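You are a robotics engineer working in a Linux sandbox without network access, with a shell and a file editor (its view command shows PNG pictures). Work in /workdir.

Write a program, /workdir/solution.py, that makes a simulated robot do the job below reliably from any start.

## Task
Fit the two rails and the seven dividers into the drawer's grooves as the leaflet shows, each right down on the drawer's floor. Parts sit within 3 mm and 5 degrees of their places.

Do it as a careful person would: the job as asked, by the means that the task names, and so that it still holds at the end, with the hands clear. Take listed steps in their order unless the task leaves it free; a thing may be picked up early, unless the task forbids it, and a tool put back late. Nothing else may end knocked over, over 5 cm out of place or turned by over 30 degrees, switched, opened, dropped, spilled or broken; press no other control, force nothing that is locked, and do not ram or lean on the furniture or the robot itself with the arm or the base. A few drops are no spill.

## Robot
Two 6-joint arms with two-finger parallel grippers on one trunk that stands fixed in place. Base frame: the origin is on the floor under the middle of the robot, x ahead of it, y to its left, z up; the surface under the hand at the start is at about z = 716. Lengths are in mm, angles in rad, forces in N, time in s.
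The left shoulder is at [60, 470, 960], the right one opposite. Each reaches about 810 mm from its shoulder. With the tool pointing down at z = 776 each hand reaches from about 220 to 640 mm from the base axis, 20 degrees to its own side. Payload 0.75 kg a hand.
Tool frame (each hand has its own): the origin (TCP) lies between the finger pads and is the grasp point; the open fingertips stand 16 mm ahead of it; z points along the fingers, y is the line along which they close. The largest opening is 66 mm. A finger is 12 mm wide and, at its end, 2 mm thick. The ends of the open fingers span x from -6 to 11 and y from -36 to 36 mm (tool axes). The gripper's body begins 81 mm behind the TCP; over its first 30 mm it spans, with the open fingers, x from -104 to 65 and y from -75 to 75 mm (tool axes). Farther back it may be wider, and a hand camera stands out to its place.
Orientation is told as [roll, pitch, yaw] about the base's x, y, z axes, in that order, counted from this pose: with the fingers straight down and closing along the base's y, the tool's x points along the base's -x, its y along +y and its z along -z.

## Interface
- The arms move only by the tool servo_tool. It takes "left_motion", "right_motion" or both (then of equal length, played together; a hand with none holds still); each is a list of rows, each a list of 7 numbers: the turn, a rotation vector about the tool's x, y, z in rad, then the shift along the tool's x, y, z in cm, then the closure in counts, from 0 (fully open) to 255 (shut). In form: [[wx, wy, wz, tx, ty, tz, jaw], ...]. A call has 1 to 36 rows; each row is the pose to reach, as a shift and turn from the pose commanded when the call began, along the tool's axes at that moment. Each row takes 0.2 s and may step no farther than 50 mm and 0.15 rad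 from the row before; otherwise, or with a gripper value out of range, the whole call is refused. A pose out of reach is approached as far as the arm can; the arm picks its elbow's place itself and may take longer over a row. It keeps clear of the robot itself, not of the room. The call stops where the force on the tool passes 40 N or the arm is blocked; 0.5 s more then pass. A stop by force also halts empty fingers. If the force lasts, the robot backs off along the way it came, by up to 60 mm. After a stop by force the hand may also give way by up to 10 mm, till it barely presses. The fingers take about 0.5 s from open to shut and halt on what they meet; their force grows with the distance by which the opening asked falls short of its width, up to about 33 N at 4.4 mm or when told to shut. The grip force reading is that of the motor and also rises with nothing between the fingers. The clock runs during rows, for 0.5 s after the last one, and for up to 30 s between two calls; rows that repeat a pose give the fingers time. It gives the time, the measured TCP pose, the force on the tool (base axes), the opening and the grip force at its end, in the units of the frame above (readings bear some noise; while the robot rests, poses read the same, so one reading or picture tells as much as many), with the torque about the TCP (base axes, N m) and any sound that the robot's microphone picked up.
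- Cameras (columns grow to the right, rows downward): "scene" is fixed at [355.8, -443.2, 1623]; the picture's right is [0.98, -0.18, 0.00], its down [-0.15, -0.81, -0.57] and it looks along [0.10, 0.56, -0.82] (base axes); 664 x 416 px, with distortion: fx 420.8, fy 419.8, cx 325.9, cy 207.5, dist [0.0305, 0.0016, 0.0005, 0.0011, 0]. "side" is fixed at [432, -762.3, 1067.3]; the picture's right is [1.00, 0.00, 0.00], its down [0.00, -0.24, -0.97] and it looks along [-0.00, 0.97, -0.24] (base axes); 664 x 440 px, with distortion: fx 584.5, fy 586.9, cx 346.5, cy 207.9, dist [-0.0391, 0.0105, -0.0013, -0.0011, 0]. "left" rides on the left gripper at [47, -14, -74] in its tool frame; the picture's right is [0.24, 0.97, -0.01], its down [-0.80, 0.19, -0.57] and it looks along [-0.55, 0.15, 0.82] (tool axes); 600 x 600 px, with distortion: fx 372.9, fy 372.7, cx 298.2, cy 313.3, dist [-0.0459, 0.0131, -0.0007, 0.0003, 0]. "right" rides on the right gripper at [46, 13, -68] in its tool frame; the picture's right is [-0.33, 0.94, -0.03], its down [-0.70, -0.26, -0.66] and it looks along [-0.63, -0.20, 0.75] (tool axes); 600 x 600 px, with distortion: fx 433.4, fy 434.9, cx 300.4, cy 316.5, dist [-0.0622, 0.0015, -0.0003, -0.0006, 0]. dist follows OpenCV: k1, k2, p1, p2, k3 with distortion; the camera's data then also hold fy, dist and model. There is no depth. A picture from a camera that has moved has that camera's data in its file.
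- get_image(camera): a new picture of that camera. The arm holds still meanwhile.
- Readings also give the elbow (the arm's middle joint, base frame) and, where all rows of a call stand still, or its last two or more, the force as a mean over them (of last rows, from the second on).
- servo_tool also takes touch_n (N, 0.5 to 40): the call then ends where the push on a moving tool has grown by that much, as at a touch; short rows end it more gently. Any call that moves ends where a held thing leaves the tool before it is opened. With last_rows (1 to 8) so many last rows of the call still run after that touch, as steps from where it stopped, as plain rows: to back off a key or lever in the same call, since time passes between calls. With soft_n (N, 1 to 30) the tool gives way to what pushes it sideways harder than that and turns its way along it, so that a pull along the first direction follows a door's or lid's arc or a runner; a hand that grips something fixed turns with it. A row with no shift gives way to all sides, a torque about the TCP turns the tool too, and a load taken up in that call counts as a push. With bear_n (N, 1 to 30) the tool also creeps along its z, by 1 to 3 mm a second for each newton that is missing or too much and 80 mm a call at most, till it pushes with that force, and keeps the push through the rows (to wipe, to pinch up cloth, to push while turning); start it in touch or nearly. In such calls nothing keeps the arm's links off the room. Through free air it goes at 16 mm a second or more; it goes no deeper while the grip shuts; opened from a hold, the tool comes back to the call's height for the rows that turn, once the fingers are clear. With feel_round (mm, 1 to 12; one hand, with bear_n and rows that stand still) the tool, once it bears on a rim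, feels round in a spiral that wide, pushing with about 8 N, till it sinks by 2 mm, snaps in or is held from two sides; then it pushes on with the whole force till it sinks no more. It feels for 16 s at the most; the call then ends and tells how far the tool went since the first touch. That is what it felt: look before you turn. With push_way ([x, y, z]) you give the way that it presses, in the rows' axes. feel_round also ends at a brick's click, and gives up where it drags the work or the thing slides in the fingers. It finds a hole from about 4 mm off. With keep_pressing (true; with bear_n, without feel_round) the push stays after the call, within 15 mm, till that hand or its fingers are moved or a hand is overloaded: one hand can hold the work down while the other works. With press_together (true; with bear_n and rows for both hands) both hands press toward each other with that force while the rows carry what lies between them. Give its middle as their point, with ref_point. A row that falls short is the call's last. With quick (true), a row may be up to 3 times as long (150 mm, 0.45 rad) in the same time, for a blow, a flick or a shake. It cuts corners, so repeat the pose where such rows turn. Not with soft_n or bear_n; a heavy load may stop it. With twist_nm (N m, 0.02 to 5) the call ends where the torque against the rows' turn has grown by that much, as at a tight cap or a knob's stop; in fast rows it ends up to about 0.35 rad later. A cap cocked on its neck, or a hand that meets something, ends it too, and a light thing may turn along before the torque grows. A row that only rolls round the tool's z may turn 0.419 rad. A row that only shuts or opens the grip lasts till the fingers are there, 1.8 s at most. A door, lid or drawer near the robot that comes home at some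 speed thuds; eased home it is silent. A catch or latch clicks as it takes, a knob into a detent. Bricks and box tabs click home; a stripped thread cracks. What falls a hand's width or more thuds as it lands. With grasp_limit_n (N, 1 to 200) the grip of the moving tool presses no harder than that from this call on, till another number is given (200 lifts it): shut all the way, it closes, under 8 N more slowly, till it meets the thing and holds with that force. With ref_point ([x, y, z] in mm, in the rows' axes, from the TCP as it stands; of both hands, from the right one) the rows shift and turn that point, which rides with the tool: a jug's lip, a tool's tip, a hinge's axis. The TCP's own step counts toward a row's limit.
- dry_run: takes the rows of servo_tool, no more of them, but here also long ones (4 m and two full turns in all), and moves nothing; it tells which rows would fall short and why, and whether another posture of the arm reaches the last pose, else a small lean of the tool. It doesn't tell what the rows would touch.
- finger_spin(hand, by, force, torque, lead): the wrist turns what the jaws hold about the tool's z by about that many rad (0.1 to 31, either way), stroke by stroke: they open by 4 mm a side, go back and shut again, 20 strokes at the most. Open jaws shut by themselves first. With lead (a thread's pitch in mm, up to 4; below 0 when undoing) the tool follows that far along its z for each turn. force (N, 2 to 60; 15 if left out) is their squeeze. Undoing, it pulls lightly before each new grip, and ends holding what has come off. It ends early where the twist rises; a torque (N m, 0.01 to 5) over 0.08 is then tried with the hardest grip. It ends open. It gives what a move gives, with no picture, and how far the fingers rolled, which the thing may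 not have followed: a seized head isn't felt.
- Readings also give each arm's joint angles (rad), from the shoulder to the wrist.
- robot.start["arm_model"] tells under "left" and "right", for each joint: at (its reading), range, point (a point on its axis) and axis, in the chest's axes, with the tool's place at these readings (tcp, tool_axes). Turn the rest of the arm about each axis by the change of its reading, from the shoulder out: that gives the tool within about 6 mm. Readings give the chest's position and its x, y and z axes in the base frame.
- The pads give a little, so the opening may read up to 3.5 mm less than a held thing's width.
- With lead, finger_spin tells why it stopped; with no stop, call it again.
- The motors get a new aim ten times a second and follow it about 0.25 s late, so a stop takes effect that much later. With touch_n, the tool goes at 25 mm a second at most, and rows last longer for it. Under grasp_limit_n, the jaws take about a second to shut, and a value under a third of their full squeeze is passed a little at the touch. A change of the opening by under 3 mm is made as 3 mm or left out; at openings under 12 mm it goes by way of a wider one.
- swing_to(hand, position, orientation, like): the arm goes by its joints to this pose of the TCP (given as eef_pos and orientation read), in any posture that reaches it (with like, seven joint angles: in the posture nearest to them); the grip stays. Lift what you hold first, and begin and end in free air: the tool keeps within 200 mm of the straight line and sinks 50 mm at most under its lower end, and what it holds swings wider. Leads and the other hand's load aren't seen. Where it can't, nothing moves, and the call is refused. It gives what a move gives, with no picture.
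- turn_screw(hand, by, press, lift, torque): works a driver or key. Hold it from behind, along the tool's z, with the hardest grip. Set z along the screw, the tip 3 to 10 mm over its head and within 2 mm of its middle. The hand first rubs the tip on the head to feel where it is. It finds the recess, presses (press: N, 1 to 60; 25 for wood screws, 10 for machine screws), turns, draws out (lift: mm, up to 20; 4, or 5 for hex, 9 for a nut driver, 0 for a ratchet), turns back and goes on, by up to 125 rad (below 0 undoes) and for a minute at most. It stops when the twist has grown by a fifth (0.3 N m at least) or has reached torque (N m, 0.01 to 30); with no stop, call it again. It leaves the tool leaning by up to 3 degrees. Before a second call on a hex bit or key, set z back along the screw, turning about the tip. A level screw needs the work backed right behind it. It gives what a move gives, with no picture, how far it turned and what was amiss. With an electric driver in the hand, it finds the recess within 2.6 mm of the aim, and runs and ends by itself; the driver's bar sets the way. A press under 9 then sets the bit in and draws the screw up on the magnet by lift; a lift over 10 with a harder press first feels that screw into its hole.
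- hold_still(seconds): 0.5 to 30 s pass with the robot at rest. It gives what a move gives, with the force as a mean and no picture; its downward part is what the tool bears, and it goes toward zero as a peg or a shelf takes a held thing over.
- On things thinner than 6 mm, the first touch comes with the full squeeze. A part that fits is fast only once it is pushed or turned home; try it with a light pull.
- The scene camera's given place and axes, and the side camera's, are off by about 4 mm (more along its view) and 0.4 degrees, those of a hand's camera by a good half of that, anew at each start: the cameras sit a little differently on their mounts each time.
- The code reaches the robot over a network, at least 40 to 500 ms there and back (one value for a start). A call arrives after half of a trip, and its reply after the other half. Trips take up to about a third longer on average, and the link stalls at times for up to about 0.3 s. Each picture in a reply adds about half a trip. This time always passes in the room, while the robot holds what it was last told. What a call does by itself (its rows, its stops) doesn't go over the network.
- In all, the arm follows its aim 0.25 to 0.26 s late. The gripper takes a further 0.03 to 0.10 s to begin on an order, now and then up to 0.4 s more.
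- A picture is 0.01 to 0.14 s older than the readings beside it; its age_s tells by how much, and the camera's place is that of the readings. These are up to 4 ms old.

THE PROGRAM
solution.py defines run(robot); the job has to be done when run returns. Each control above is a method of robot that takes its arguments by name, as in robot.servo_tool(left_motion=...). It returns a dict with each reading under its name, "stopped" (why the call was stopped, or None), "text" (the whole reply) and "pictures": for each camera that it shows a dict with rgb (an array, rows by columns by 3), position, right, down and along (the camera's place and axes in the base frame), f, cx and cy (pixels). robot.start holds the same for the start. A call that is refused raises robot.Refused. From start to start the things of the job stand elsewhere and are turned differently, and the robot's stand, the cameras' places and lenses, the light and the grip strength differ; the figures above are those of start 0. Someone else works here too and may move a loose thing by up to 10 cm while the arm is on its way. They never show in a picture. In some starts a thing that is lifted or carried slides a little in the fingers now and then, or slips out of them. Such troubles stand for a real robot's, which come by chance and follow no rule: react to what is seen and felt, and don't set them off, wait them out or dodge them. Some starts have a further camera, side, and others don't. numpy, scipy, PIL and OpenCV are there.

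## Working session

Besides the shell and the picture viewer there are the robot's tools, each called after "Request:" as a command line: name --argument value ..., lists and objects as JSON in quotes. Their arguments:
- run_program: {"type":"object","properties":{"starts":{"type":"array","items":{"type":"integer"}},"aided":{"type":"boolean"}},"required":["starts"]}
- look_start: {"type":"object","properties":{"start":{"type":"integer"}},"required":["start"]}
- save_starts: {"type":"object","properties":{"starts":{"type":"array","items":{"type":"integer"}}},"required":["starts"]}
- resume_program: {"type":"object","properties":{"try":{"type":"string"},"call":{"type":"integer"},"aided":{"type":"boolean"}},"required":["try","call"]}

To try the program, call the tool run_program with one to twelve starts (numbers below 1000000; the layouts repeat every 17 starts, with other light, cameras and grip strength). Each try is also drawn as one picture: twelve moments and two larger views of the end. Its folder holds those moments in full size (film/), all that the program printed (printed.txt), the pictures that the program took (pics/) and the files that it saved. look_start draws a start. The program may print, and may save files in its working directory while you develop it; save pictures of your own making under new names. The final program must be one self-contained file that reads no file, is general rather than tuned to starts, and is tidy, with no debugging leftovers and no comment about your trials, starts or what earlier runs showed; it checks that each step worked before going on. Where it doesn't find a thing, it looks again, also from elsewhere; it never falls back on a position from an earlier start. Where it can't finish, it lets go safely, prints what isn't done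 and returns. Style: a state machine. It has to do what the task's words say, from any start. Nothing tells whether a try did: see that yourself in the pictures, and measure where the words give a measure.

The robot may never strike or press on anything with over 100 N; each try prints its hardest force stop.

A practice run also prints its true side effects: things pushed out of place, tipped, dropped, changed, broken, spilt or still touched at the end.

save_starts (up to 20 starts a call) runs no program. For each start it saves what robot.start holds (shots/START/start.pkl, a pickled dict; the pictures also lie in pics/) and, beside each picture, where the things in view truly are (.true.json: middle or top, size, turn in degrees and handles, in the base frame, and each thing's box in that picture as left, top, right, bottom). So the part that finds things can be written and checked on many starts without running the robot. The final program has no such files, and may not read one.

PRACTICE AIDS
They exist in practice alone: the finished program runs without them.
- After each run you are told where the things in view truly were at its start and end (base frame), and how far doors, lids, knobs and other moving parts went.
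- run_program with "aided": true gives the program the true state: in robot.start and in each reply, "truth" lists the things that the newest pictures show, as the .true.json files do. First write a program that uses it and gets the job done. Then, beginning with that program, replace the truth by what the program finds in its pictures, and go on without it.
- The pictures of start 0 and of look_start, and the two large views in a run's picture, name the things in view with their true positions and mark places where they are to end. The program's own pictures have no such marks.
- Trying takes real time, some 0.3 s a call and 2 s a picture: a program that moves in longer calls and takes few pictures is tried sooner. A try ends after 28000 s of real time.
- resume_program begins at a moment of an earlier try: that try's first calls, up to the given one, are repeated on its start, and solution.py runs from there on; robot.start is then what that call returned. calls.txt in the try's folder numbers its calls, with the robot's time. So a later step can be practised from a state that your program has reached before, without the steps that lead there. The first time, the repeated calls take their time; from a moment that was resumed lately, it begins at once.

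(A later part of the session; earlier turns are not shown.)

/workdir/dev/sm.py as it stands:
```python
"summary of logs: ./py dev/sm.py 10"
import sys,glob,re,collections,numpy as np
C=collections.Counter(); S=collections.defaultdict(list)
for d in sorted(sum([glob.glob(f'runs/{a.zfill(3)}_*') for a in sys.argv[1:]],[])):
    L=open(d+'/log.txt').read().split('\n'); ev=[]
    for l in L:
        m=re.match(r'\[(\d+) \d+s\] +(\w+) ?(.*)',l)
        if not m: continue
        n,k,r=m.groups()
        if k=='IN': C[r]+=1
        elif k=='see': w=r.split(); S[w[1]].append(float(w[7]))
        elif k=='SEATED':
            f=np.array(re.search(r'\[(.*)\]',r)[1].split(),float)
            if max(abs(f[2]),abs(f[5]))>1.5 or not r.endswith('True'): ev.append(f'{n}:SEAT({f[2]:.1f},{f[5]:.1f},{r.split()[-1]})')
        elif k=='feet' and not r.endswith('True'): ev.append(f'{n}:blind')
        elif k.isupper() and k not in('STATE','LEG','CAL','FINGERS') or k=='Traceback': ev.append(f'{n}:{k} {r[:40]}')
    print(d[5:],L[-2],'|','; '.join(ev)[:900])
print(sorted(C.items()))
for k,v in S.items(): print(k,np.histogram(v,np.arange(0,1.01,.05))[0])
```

Request:
run_program --starts '[161,162,164,165,166,167,180,183,184,197,201,218]'

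```text
start 161: the program ran to its end; ended at 1040 s after 516 calls; force stops 0; side effects: none; picture: runs/019_start161/film.png
truly, at the start (base frame, mm): grooved rail middle [347.0, 306.0, 759.0], turned -169.0 degrees; grooved rail middle [344.0, 381.0, 759.0], turned -150.0 degrees; long divider middle [363.0, -200.0, 759.0], turned 101.0 degrees; long divider middle [369.0, -229.0, 759.0], turned 88.0 degrees; short divider middle [509.0, -172.0, 759.0], turned 101.0 degrees; short divider middle [513.0, -245.0, 759.0], turned 102.0 degrees; short divider middle [538.0, -292.0, 759.0], turned 109.0 degrees; medium divider middle [383.0, -304.0, 759.0], turned 101.0 degrees; medium divider middle [398.0, -371.0, 759.0], turned 99.0 degrees; cutlery drawer middle [394.0, 68.0, 783.0], turned -79.0 degrees; drawer job board middle [398.0, 46.0, 734.0], turned -79.0 degrees; drawer leaflet middle [665.0, 99.0, 923.0], turned -79.0 degrees; drawer leaflet riser middle [666.0, 99.0, 755.0], turned -79.0 degrees
truly, at the end (base frame, mm): grooved rail middle [439.0, 55.0, 768.0], turned 101.0 degrees; grooved rail middle [375.0, 43.0, 768.0], turned 101.0 degrees; long divider middle [343.0, -62.0, 768.0], turned 101.0 degrees; long divider middle [316.0, 79.0, 768.0], turned -79.0 degrees; short divider middle [407.0, 49.0, 768.0], turned 101.0 degrees; short divider middle [425.0, -45.0, 768.0], turned 101.0 degrees; short divider middle [388.0, 143.0, 768.0], turned -79.0 degrees; medium divider middle [471.0, 110.0, 768.0], turned 101.0 degrees; medium divider middle [490.0, 16.0, 768.0], turned 101.0 degrees; work light switch middle [238.0, -685.0, 1067.0], turned to 25.0 degrees (shut -25.0, open 25.0); cutlery drawer middle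 [394.0, 69.0, 783.0], turned -79.0 degrees; drawer job board middle [398.0, 46.0, 734.0], turned -79.0 degrees; work light middle [249.0, -667.0, 889.0], turned -33.0 degrees
truly, parts that move: work light switch turns from -25 (shut) to 25 (open) degrees: 25 at the start, 25 to 25 on the way, 25 at the end
All parts are fitted.

start 162: the program ran to its end; ended at 959 s after 438 calls; force stops 0; side effects: none; picture: runs/019_start162/film.png
truly, at the start (base frame, mm): grooved rail middle [351.0, 292.0, 754.0], turned -176.0 degrees; grooved rail middle [341.0, 369.0, 754.0], turned 169.0 degrees; long divider middle [305.0, -195.0, 754.0], turned 94.0 degrees; long divider middle [308.0, -246.0, 754.0], turned 94.0 degrees; short divider middle [448.0, -186.0, 754.0], turned 94.0 degrees; short divider middle [452.0, -236.0, 754.0], turned 94.0 degrees; short divider middle [447.0, -266.0, 754.0], turned 111.0 degrees; medium divider middle [311.0, -297.0, 754.0], turned 94.0 degrees; medium divider middle [315.0, -348.0, 754.0], turned 94.0 degrees; cutlery drawer middle [367.0, 59.0, 777.0], turned -86.0 degrees; drawer job board middle [368.0, 37.0, 730.0], turned -86.0 degrees; drawer leaflet middle [640.0, 81.0, 920.0], turned -86.0 degrees; drawer leaflet riser middle [642.0, 81.0, 752.0], turned -86.0 degrees
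truly, at the end (base frame, mm): grooved rail middle [408.0, 40.0, 763.0], turned 94.0 degrees; grooved rail middle [345.0, 35.0, 763.0], turned 94.0 degrees; long divider middle [293.0, 78.0, 763.0], turned -86.0 degrees; long divider middle [302.0, -61.0, 763.0], turned 94.0 degrees; short divider middle [370.0, 130.0, 763.0], turned -86.0 degrees; short divider middle [383.0, -55.0, 763.0], turned 94.0 degrees; short divider middle [376.0, 37.0, 763.0], turned 94.0 degrees; medium divider middle [446.0, 89.0, 763.0], turned 93.0 degrees; medium divider middle [452.0, -4.0, 763.0], turned -86.0 degrees; cutlery drawer middle [367.0, 59.0, 777.0], turned -86.0 degrees; drawer job board middle [368.0, 37.0, 730.0], turned -86.0 degrees; drawer leaflet middle [640.0, 81.0, 920.0], turned -86.0 degrees
truly, parts that move: work light switch turns from -25 (shut) to 25 (open) degrees: 25 at the start, 25 to 25 on the way, 25 at the end
All parts are fitted.

start 164: the program ran to its end; ended at 1178 s after 564 calls; force stops 0; side effects: none; picture: runs/019_start164/film.png
truly, at the start (base frame, mm): grooved rail middle [389.0, 438.0, 762.0], turned -168.0 degrees; grooved rail middle [373.0, 510.0, 762.0], turned -168.0 degrees; long divider middle [417.0, -84.0, 762.0], turned 102.0 degrees; long divider middle [428.0, -138.0, 762.0], turned 102.0 degrees; short divider middle [567.0, -51.0, 762.0], turned 102.0 degrees; short divider middle [574.0, -129.0, 762.0], turned 118.0 degrees; short divider middle [590.0, -158.0, 762.0], turned 102.0 degrees; medium divider middle [449.0, -167.0, 762.0], turned 113.0 degrees; medium divider middle [465.0, -223.0, 762.0], turned 89.0 degrees; cutlery drawer middle [442.0, 194.0, 787.0], turned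 -78.0 degrees; drawer job board middle [447.0, 171.0, 736.0], turned -78.0 degrees; drawer leaflet middle [713.0, 229.0, 925.0], turned -78.0 degrees
truly, at the end (base frame, mm): grooved rail middle [489.0, 180.0, 772.0], turned 102.0 degrees; grooved rail middle [423.0, 166.0, 772.0], turned 102.0 degrees; long divider middle [361.0, 203.0, 772.0], turned -78.0 degrees; long divider middle [393.0, 57.0, 772.0], turned 102.0 degrees; short divider middle [477.0, 76.0, 772.0], turned 102.0 degrees; short divider middle [456.0, 173.0, 772.0], turned -77.0 degrees; short divider middle [435.0, 270.0, 772.0], turned -77.0 degrees; medium divider middle [521.0, 238.0, 772.0], turned -78.0 degrees; medium divider middle [543.0, 141.0, 772.0], turned -78.0 degrees; cutlery drawer middle [442.0, 194.0, 787.0], turned -78.0 degrees; work light battery middle [243.0, -665.0, 1037.0], turned -32.0 degrees; work light middle [314.0, -545.0, 891.0], turned -32.0 degrees; drawer job board middle [447.0, 171.0, 736.0], turned -78.0 degrees; work light battery gauge button middle [288.0, -705.0, 1019.0], slid to -0.0 (shut 0.0, open 2.0); drawer leaflet middle [713.0, 229.0, 925.0], turned -78.0 degrees
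truly, parts that move: work light battery gauge button slides from 0 (shut) to 2 (open) mm: -0 at the start, -0 to -0 on the way, -0 at the end; work light switch turns from -25 (shut) to 25 (open) degrees: 25 at the start, 25 to 25 on the way, 25 at the end; work light battery release button slides from 0 (shut) to 3 (open) mm: -0 at the start, -0 to -0 on the way, -0 at the end
the rail part slipped out of the left hand
All parts are fitted.

start 165: the program ran to its end; ended at 1180 s after 511 calls; force stops 0; side effects: none; picture: runs/019_start165/film.png
truly, at the start (base frame, mm): grooved rail middle [383.0, 396.0, 764.0], turned -169.0 degrees; grooved rail middle [370.0, 464.0, 764.0], turned -169.0 degrees; long divider middle [395.0, -91.0, 764.0], turned 101.0 degrees; long divider middle [405.0, -140.0, 764.0], turned 101.0 degrees; short divider middle [542.0, -80.0, 764.0], turned 94.0 degrees; short divider middle [552.0, -136.0, 764.0], turned 95.0 degrees; short divider middle [555.0, -164.0, 764.0], turned 101.0 degrees; medium divider middle [404.0, -169.0, 764.0], turned 112.0 degrees; medium divider middle [424.0, -240.0, 764.0], turned 101.0 degrees; cutlery drawer middle [426.0, 168.0, 787.0], turned -79.0 degrees; drawer job board middle [430.0, 146.0, 740.0], turned -79.0 degrees
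truly, at the end (base frame, mm): grooved rail middle [469.0, 153.0, 774.0], turned 101.0 degrees; grooved rail middle [407.0, 142.0, 774.0], turned 101.0 degrees; long divider middle [351.0, 178.0, 774.0], turned -79.0 degrees; long divider middle [377.0, 42.0, 774.0], turned 101.0 degrees; short divider middle [421.0, 239.0, 774.0], turned -80.0 degrees; short divider middle [455.0, 57.0, 774.0], turned 100.0 degrees; short divider middle [439.0, 148.0, 774.0], turned 100.0 degrees; medium divider middle [501.0, 206.0, 774.0], turned -79.0 degrees; medium divider middle [518.0, 115.0, 774.0], turned -79.0 degrees; work light switch middle [266.0, -584.0, 1074.0], turned to 25.0 degrees (shut -25.0, open 25.0); cutlery drawer middle [426.0, 168.0, 787.0], turned -79.0 degrees; work light middle [277.0, -566.0, 896.0], turned -33.0 degrees; drawer job board middle [430.0, 146.0, 740.0], turned -79.0 degrees; work light battery middle [203.0, -683.0, 1042.0], turned -33.0 degrees; drawer leaflet middle [691.0, 214.0, 930.0], turned -80.0 degrees
truly, parts that move: work light switch turns from -25 (shut) to 25 (open) degrees: 25 at the start, 25 to 25 on the way, 25 at the end
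All parts are fitted.

start 166: the program ran to its end; ended at 1104 s after 455 calls; force stops 0; side effects: none; picture: runs/019_start166/film.png
truly, at the start (base frame, mm): grooved rail middle [350.0, 344.0, 764.0], turned 162.0 degrees; grooved rail middle [373.0, 410.0, 764.0], turned -20.0 degrees; long divider middle [254.0, -173.0, 764.0], turned 88.0 degrees; long divider middle [252.0, -227.0, 764.0], turned 88.0 degrees; short divider middle [398.0, -202.0, 764.0], turned 71.0 degrees; short divider middle [404.0, -232.0, 764.0], turned 88.0 degrees; short divider middle [397.0, -308.0, 764.0], turned 105.0 degrees; medium divider middle [248.0, -301.0, 764.0], turned 88.0 degrees; medium divider middle [248.0, -334.0, 764.0], turned 88.0 degrees; cutlery drawer middle [347.0, 87.0, 788.0], turned -92.0 degrees; drawer job board middle [346.0, 64.0, 738.0], turned -92.0 degrees; drawer leaflet middle [618.0, 54.0, 927.0], turned -92.0 degrees; drawer leaflet riser middle [619.0, 54.0, 760.0], turned -92.0 degrees
truly, at the end (base frame, mm): grooved rail middle [321.0, 64.0, 774.0], turned 88.0 degrees; grooved rail middle [388.0, 62.0, 774.0], turned -92.0 degrees; long divider middle [272.0, 115.0, 774.0], turned -92.0 degrees; long divider middle [266.0, -32.0, 774.0], turned 87.0 degrees; short divider middle [355.0, 63.0, 774.0], turned 88.0 degrees; short divider middle [351.0, -35.0, 774.0], turned 88.0 degrees; short divider middle [359.0, 160.0, 774.0], turned -92.0 degrees; medium divider middle [433.0, 109.0, 774.0], turned -92.0 degrees; medium divider middle [429.0, 12.0, 774.0], turned -92.0 degrees; cutlery drawer middle [347.0, 86.0, 788.0], turned -92.0 degrees; drawer job board middle [346.0, 64.0, 738.0], turned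 -92.0 degrees
All parts are fitted.

start 167: the program ran to its end; ended at 1919 s after 816 calls; force stops 0; side effects: dv medium1 is still touched; picture: runs/019_start167/film.png
truly, at the start (base frame, mm): grooved rail middle [633.0, 227.0, 756.0], turned 167.0 degrees; grooved rail middle [650.0, 299.0, 756.0], turned 167.0 degrees; long divider middle [413.0, -268.0, 756.0], turned 82.0 degrees; long divider middle [419.0, -306.0, 756.0], turned 77.0 degrees; short divider middle [581.0, -289.0, 756.0], turned 77.0 degrees; short divider middle [567.0, -319.0, 756.0], turned 77.0 degrees; short divider middle [577.0, -375.0, 756.0], turned 87.0 degrees; medium divider middle [412.0, -342.0, 756.0], turned 71.0 degrees; medium divider middle [379.0, -390.0, 756.0], turned 81.0 degrees; cutlery drawer middle [575.0, -15.0, 780.0], turned -103.0 degrees; drawer job board middle [570.0, -37.0, 730.0], turned -103.0 degrees
truly, at the end (base frame, mm): grooved rail middle [548.0, -32.0, 765.0], turned 77.0 degrees; grooved rail middle [613.0, -48.0, 765.0], turned 77.0 degrees; long divider middle [474.0, -116.0, 765.0], turned 77.0 degrees; long divider middle [508.0, 28.0, 765.0], turned -103.0 degrees; short divider middle [558.0, -136.0, 765.0], turned 76.0 degrees; short divider middle [580.0, -40.0, 765.0], turned 76.0 degrees; short divider middle [603.0, 56.0, 765.0], turned -104.0 degrees; medium divider middle [73.0, -130.0, 858.0], turned 149.0 degrees; medium divider middle [381.0, -390.0, 756.0], turned 81.0 degrees; work light middle [139.0, -625.0, 885.0], turned -57.0 degrees
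truly, parts that move: work light battery release button slides from 0 (shut) to 3 (open) mm: -0 at the start, -0 to -0 on the way, -0 at the end; work light switch turns from -25 (shut) to 25 (open) degrees: 25 at the start, 25 to 25 on the way, 25 at the end
Not done: medium divider in groove 2, medium divider in groove 4

start 180: the program ran to its end; ended at 1322 s after 589 calls; force stops 0; side effects: none; picture: runs/019_start180/film.png
truly, at the start (base frame, mm): grooved rail middle [611.0, 228.0, 763.0], turned -1.0 degrees; grooved rail middle [620.0, 303.0, 763.0], turned 166.0 degrees; long divider middle [398.0, -254.0, 763.0], turned 76.0 degrees; long divider middle [386.0, -307.0, 763.0], turned 76.0 degrees; short divider middle [549.0, -290.0, 763.0], turned 76.0 degrees; short divider middle [546.0, -322.0, 763.0], turned 76.0 degrees; short divider middle [539.0, -376.0, 763.0], turned 62.0 degrees; medium divider middle [373.0, -361.0, 763.0], turned 76.0 degrees; medium divider middle [360.0, -414.0, 763.0], turned 76.0 degrees; cutlery drawer middle [543.0, -14.0, 788.0], turned -104.0 degrees; drawer job board middle [538.0, -36.0, 737.0], turned -104.0 degrees; work light switch middle [88.0, -634.0, 1070.0], turned to 25.0 degrees (shut -25.0, open 25.0)
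truly, at the end (base frame, mm): grooved rail middle [515.0, -31.0, 773.0], turned -104.0 degrees; grooved rail middle [581.0, -48.0, 773.0], turned 76.0 degrees; long divider middle [475.0, 29.0, 773.0], turned -103.0 degrees; long divider middle [440.0, -116.0, 773.0], turned 77.0 degrees; short divider middle [548.0, -39.0, 773.0], turned 75.0 degrees; short divider middle [524.0, -136.0, 773.0], turned 76.0 degrees; short divider middle [571.0, 57.0, 773.0], turned -104.0 degrees; medium divider middle [635.0, -9.0, 773.0], turned -103.0 degrees; medium divider middle [611.0, -107.0, 773.0], turned -103.0 degrees; work light switch middle [88.0, -634.0, 1070.0], turned to 25.0 degrees (shut -25.0, open 25.0); work light middle [105.0, -623.0, 892.0], turned -58.0 degrees
truly, parts that move: work light switch turns from -25 (shut) to 25 (open) degrees: 25 at the start, 25 to 25 on the way, 25 at the end
All parts are fitted.

start 183: the program ran to its end; ended at 1462 s after 598 calls; force stops 0; side effects: none; picture: runs/019_start183/film.png
truly, at the start (base frame, mm): grooved rail middle [350.0, 344.0, 764.0], turned 162.0 degrees; grooved rail middle [372.0, 410.0, 764.0], turned -20.0 degrees; long divider middle [254.0, -173.0, 764.0], turned 88.0 degrees; long divider middle [252.0, -226.0, 764.0], turned 88.0 degrees; short divider middle [398.0, -202.0, 764.0], turned 71.0 degrees; short divider middle [404.0, -232.0, 764.0], turned 88.0 degrees; short divider middle [397.0, -308.0, 764.0], turned 105.0 degrees; medium divider middle [249.0, -301.0, 764.0], turned 88.0 degrees; medium divider middle [248.0, -334.0, 764.0], turned 88.0 degrees; cutlery drawer middle [347.0, 87.0, 788.0], turned -92.0 degrees; drawer job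 board middle [346.0, 64.0, 738.0], turned -92.0 degrees; drawer leaflet middle [617.0, 54.0, 927.0], turned -92.0 degrees; drawer leaflet riser middle [619.0, 54.0, 760.0], turned -92.0 degrees
truly, at the end (base frame, mm): grooved rail middle [321.0, 65.0, 774.0], turned 88.0 degrees; grooved rail middle [388.0, 63.0, 774.0], turned -92.0 degrees; long divider middle [272.0, 115.0, 774.0], turned -92.0 degrees; long divider middle [266.0, -31.0, 774.0], turned -92.0 degrees; short divider middle [355.0, 64.0, 774.0], turned 88.0 degrees; short divider middle [351.0, -34.0, 774.0], turned 87.0 degrees; short divider middle [358.0, 161.0, 774.0], turned -92.0 degrees; medium divider middle [433.0, 110.0, 774.0], turned -92.0 degrees; medium divider middle [430.0, 12.0, 774.0], turned -92.0 degrees; cutlery drawer middle [347.0, 87.0, 788.0], turned -92.0 degrees; drawer job board middle [346.0, 64.0, 738.0], turned -92.0 degrees
truly, parts that move: work light switch turns from -25 (shut) to 25 (open) degrees: 25 at the start, 25 to 25 on the way, 25 at the end
All parts are fitted.

start 184: the program ran to its end; ended at 1236 s after 528 calls; force stops 0; side effects: none; picture: runs/019_start184/film.png
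truly, at the start (base frame, mm): grooved rail middle [633.0, 227.0, 756.0], turned 167.0 degrees; grooved rail middle [650.0, 299.0, 756.0], turned 167.0 degrees; long divider middle [413.0, -268.0, 756.0], turned 82.0 degrees; long divider middle [419.0, -306.0, 756.0], turned 77.0 degrees; short divider middle [581.0, -289.0, 756.0], turned 77.0 degrees; short divider middle [567.0, -319.0, 756.0], turned 77.0 degrees; short divider middle [577.0, -375.0, 756.0], turned 87.0 degrees; medium divider middle [412.0, -342.0, 756.0], turned 71.0 degrees; medium divider middle [379.0, -390.0, 756.0], turned 81.0 degrees; cutlery drawer middle [575.0, -15.0, 780.0], turned -103.0 degrees; drawer job board middle [570.0, -37.0, 730.0], turned -103.0 degrees; work light switch middle [121.0, -636.0, 1063.0], turned to 25.0 degrees (shut -25.0, open 25.0)
truly, at the end (base frame, mm): grooved rail middle [549.0, -32.0, 765.0], turned 77.0 degrees; grooved rail middle [614.0, -47.0, 765.0], turned 77.0 degrees; long divider middle [509.0, 28.0, 765.0], turned -103.0 degrees; long divider middle [475.0, -116.0, 765.0], turned -103.0 degrees; short divider middle [558.0, -135.0, 765.0], turned 76.0 degrees; short divider middle [581.0, -40.0, 765.0], turned 77.0 degrees; short divider middle [604.0, 56.0, 765.0], turned -103.0 degrees; medium divider middle [668.0, -10.0, 765.0], turned -104.0 degrees; medium divider middle [645.0, -105.0, 765.0], turned 76.0 degrees; work light switch middle [121.0, -636.0, 1063.0], turned to 25.0 degrees (shut -25.0, open 25.0); work light middle [139.0, -625.0, 885.0], turned -57.0 degrees
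truly, parts that move: work light switch turns from -25 (shut) to 25 (open) degrees: 25 at the start, 25 to 25 on the way, 25 at the end; work light battery release button slides from 0 (shut) to 3 (open) mm: -0 at the start, -0 to -0 on the way, -0 at the end
All parts are fitted.

start 197: the program ran to its end; ended at 1270 s after 547 calls; force stops 0; side effects: none; picture: runs/019_start197/film.png
truly, at the start (base frame, mm): grooved rail middle [611.0, 228.0, 763.0], turned -1.0 degrees; grooved rail middle [620.0, 303.0, 763.0], turned 166.0 degrees; long divider middle [398.0, -254.0, 763.0], turned 76.0 degrees; long divider middle [386.0, -307.0, 763.0], turned 76.0 degrees; short divider middle [549.0, -290.0, 763.0], turned 76.0 degrees; short divider middle [546.0, -322.0, 763.0], turned 76.0 degrees; short divider middle [539.0, -376.0, 763.0], turned 62.0 degrees; medium divider middle [373.0, -361.0, 763.0], turned 76.0 degrees; medium divider middle [360.0, -414.0, 763.0], turned 76.0 degrees; cutlery drawer middle [543.0, -14.0, 788.0], turned -104.0 degrees; drawer job board middle [538.0, -36.0, 737.0], turned -104.0 degrees; work light switch middle [88.0, -634.0, 1070.0], turned to 25.0 degrees (shut -25.0, open 25.0)
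truly, at the end (base frame, mm): grooved rail middle [515.0, -29.0, 773.0], turned -103.0 degrees; grooved rail middle [580.0, -46.0, 773.0], turned 76.0 degrees; long divider middle [475.0, 31.0, 773.0], turned -103.0 degrees; long divider middle [440.0, -114.0, 773.0], turned 77.0 degrees; short divider middle [548.0, -38.0, 773.0], turned 76.0 degrees; short divider middle [524.0, -134.0, 773.0], turned 76.0 degrees; short divider middle [571.0, 59.0, 773.0], turned -104.0 degrees; medium divider middle [635.0, -8.0, 773.0], turned -104.0 degrees; medium divider middle [611.0, -105.0, 773.0], turned 77.0 degrees; work light switch middle [88.0, -634.0, 1070.0], turned to 25.0 degrees (shut -25.0, open 25.0); work light middle [105.0, -623.0, 892.0], turned -58.0 degrees
truly, parts that move: work light switch turns from -25 (shut) to 25 (open) degrees: 25 at the start, 25 to 25 on the way, 25 at the end
All parts are fitted.

start 201: the program ran to its end; ended at 1691 s after 797 calls; force stops 1, the hardest at 40 N; side effects: none; picture: runs/019_start201/film.png
truly, at the start (base frame, mm): grooved rail middle [633.0, 227.0, 756.0], turned 167.0 degrees; grooved rail middle [650.0, 299.0, 756.0], turned 167.0 degrees; long divider middle [413.0, -268.0, 756.0], turned 82.0 degrees; long divider middle [419.0, -306.0, 756.0], turned 77.0 degrees; short divider middle [581.0, -289.0, 756.0], turned 77.0 degrees; short divider middle [567.0, -319.0, 756.0], turned 77.0 degrees; short divider middle [577.0, -375.0, 756.0], turned 87.0 degrees; medium divider middle [412.0, -342.0, 756.0], turned 71.0 degrees; medium divider middle [379.0, -390.0, 756.0], turned 81.0 degrees; cutlery drawer middle [575.0, -15.0, 780.0], turned -103.0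 degrees; drawer job board middle [570.0, -37.0, 730.0], turned -103.0 degrees; work light switch middle [121.0, -636.0, 1063.0], turned to 25.0 degrees (shut -25.0, open 25.0)
truly, at the end (base frame, mm): grooved rail middle [547.0, -31.0, 765.0], turned 77.0 degrees; grooved rail middle [613.0, -46.0, 765.0], turned 77.0 degrees; long divider middle [508.0, 29.0, 765.0], turned -104.0 degrees; long divider middle [473.0, -115.0, 765.0], turned -104.0 degrees; short divider middle [557.0, -135.0, 765.0], turned 77.0 degrees; short divider middle [580.0, -39.0, 765.0], turned 77.0 degrees; short divider middle [603.0, 57.0, 765.0], turned -103.0 degrees; medium divider middle [667.0, -9.0, 765.0], turned -104.0 degrees; medium divider middle [643.0, -104.0, 765.0], turned 76.0 degrees; work light switch middle [121.0, -636.0, 1063.0], turned to 25.0 degrees (shut -25.0, open 25.0); work light middle [139.0, -625.0, 885.0], turned -57.0 degrees; work light battery release button middle [-17.0, -657.0, 1031.0], slid to -0.0 (shut 0.0, open 3.0)
truly, parts that move: work light switch turns from -25 (shut) to 25 (open) degrees: 25 at the start, 25 to 25 on the way, 25 at the end; work light battery release button slides from 0 (shut) to 3 (open) mm: -0 at the start, -0 to -0 on the way, -0 at the end
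the right arm was stopped: stopped in row 7 (right hand): the force on the tool passed its limit at 40 N (the readings are from after the stop); the commanded pose is now the measured one
All parts are fitted.

start 218: the program ran to its end; ended at 1134 s after 526 calls; force stops 0; side effects: none; picture: runs/019_start218/film.png
truly, at the start (base frame, mm): grooved rail middle [633.0, 227.0, 756.0], turned 167.0 degrees; grooved rail middle [650.0, 299.0, 756.0], turned 167.0 degrees; long divider middle [413.0, -268.0, 756.0], turned 82.0 degrees; long divider middle [419.0, -306.0, 756.0], turned 77.0 degrees; short divider middle [581.0, -289.0, 756.0], turned 77.0 degrees; short divider middle [567.0, -319.0, 756.0], turned 77.0 degrees; short divider middle [577.0, -375.0, 756.0], turned 87.0 degrees; medium divider middle [412.0, -342.0, 756.0], turned 71.0 degrees; medium divider middle [379.0, -390.0, 756.0], turned 81.0 degrees; work light switch middle [121.0, -636.0, 1063.0], turned to 25.0 degrees (shut -25.0, open 25.0); cutlery drawer middle [575.0, -15.0, 780.0], turned -103.0 degrees; drawer job board middle [570.0, -37.0, 730.0], turned -103.0 degrees
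truly, at the end (base frame, mm): grooved rail middle [547.0, -31.0, 765.0], turned 77.0 degrees; grooved rail middle [612.0, -46.0, 765.0], turned 77.0 degrees; long divider middle [473.0, -115.0, 765.0], turned 77.0 degrees; long divider middle [507.0, 29.0, 765.0], turned -103.0 degrees; short divider middle [556.0, -135.0, 765.0], turned 76.0 degrees; short divider middle [579.0, -39.0, 765.0], turned 76.0 degrees; short divider middle [602.0, 57.0, 765.0], turned -104.0 degrees; medium divider middle [665.0, -9.0, 765.0], turned -104.0 degrees; medium divider middle [642.0, -104.0, 765.0], turned 76.0 degrees; work light switch middle [121.0, -636.0, 1063.0], turned to 25.0 degrees (shut -25.0, open 25.0); work light middle [139.0, -625.0, 885.0], turned -57.0 degrees; work light battery release button middle [-17.0, -657.0, 1031.0], slid to -0.0 (shut 0.0, open 3.0)
truly, parts that move: work light switch turns from -25 (shut) to 25 (open) degrees: 25 at the start, 25 to 25 on the way, 25 at the end; work light battery release button slides from 0 (shut) to 3 (open) mm: -0 at the start, -0 to -0 on the way, -0 at the end
All parts are fitted.
```

```bash
cd /workdir && ./py dev/sm.py 19 | head -150; wc -l src/*
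```

```text
019_start161 [516 1040s] real 1986.68 cpu 172.54 | 429:MISSED medium 1; 430:LEADOUT medium; 456:MISSED medium 1; 457:LEADOUT medium; 458:REGRASP True True
019_start162 [438 959s] real 1727.41 cpu 159.64 | 
019_start164 [564 1178s] real 2250.84 cpu 223.27 | 88:TEXT servo_tool stopped in row 6 (left hand):; 88:TROUBLE the rail part slipped out of the left ha; 186:STUCK 1.84 3.10
019_start165 [511 1180s] real 2076.19 cpu 187.02 | 67:LEADOUT rail
019_start166 [455 1104s] real 1888.30 cpu 154.53 | 81:SEAT(0.4,1.8,True); 124:TEXT servo_tool None ['the right upper arm le; 126:TEXT servo_tool None ['the right upper arm le
019_start167 [816 1919s] real 3766.33 cpu 267.69 | 153:ROCK rail 1; 156:ROCK rail 2; 160:ROCK rail 3; 164:ROCK rail 3; 168:ROCK rail 3; 172:ROCK rail 3; 240:ROCK long 1; 243:ROCK long 1; 246:ROCK long 1; 426:MISSED short 0; 510:MISSED medium 1; 514:MISSED medium 1; 515:LEADOUT medium; 516:REGRASP True False; 554:MISSED medium 1; 555:LEADOUT medium; 571:MISSED medium 0; 572:REGRASP False False; 614:MISSED medium 1; 618:MISSED medium 1; 625:MISSED medium 1; 639:LEADOUT medium; 644:REGRASP True False; 663:REGRASP False False; 706:MISSED medium 1; 718:MISSED medium 1; 719:LEADOUT medium; 720:REGRASP True False; 765:MISSED medium 1; 766:LEADOUT medium; 781:MISSED medium 0; 782:REGRASP False False
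019_start180 [589 1322s] real 2522.32 cpu 198.25 | 81:REGRASP True False; 256:ROCK long 1; 259:ROCK long 1; 262:ROCK long 1; 265:ROCK long 1; 352:LEADOUT short; 426:SEAT(-2.6,-2.6,True); 516:ROCK medium 1; 520:ROCK medium 2; 524:ROCK medium 3
019_start183 [598 1462s] real 2362.85 cpu 247.82 | 117:TEXT servo_tool None ['the right upper arm le; 119:TEXT servo_tool None ['the right upper arm le; 188:UNSEEN before pick; 205:UNSEEN before pick; 222:UNSEEN before pick; 323:blind; 493:UNSEEN before pick; 511:UNSEEN before pick; 538:UNSEEN before pick
019_start184 [528 1236s] real 2337.44 cpu 184.06 | 99:ROCK rail 1; 103:ROCK rail 1; 106:ROCK rail 1; 169:ROCK rail 1; 172:ROCK rail 1; 470:ROCK medium 1; 474:ROCK medium 1
019_start197 [547 1270s] real 2342.25 cpu 197.50 | 171:ROCK rail 1; 174:ROCK rail 1; 177:ROCK rail 1; 180:ROCK rail 1; 253:blind; 396:blind; 402:SEAT(1.8,2.2,True)
019_start201 [797 1691s] real 3360.14 cpu 264.66 | 103:ROCK rail 1; 107:STUCK 45.30 1.21; 108:REGRASP True False; 154:ROCK rail 1; 158:ROCK rail 1; 161:ROCK rail 1; 162:TEXT servo_tool stopped in row 7 (right hand); 162:TROUBLE the right arm was stopped: stopped in ro; 193:ROCK rail 1; 196:ROCK rail 1; 199:STUCK 23.41 1.41; 200:REGRASP True True; 254:ROCK rail 1; 631:STUCK 43.37 3.32; 650:MISSED medium 1; 651:LEADOUT medium; 682:ROCK medium 1; 718:LEADOUT medium; 734:LEADOUT medium; 735:REGRASP False True
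019_start218 [526 1134s] real 2077.81 cpu 172.21 | 104:ROCK rail 1
[('long 0 0', 21), ('long 0 1.50', 4), ('long 1 0', 23), ('long 1 1.50', 1), ('long 1 2.50', 1), ('medium 0 0', 27), ('medium 0 1.50', 6), ('medium 0 2.50', 1), ('medium 1 0', 9), ('medium 1 1.50', 11), ('medium 1 2.50', 3), ('rail 0 0', 24), ('rail 0 1.50', 4), ('rail 1 0', 24), ('rail 1 1.50', 3), ('short 0 0', 15), ('short 0 1.50', 21), ('short 0 2.50', 1), ('short 1 0', 27), ('short 1 1.50', 7), ('short 1 2.50', 2)]
drawer [  0   0   0   0   0   0   4   8  14  73 172 525 455 555 205 144  32   4
   1   0]
rail [ 16  12  18  27  44  66 137 139 296 399 442 551 310 401 175  93  27  14
   4   0]
long [ 0  2  1  2  4  3  8 17 23 42 59 84 65 93 42 38 10  1  2  0]
short [  0   0   2   0   4   3  19  23  39  59 102 172  97 133  64  30  14   1
   2   0]
medium [  1   0   5   0   7   7   4  19  21  43  61  79  79 129  84  64  40  14
   0   0]
  339 src/1_base.py
  263 src/2_vision.py
  289 src/3_arm.py
  262 src/4_world.py
  171 src/5_plan.py
  459 src/6_job.py
 1783 total
```

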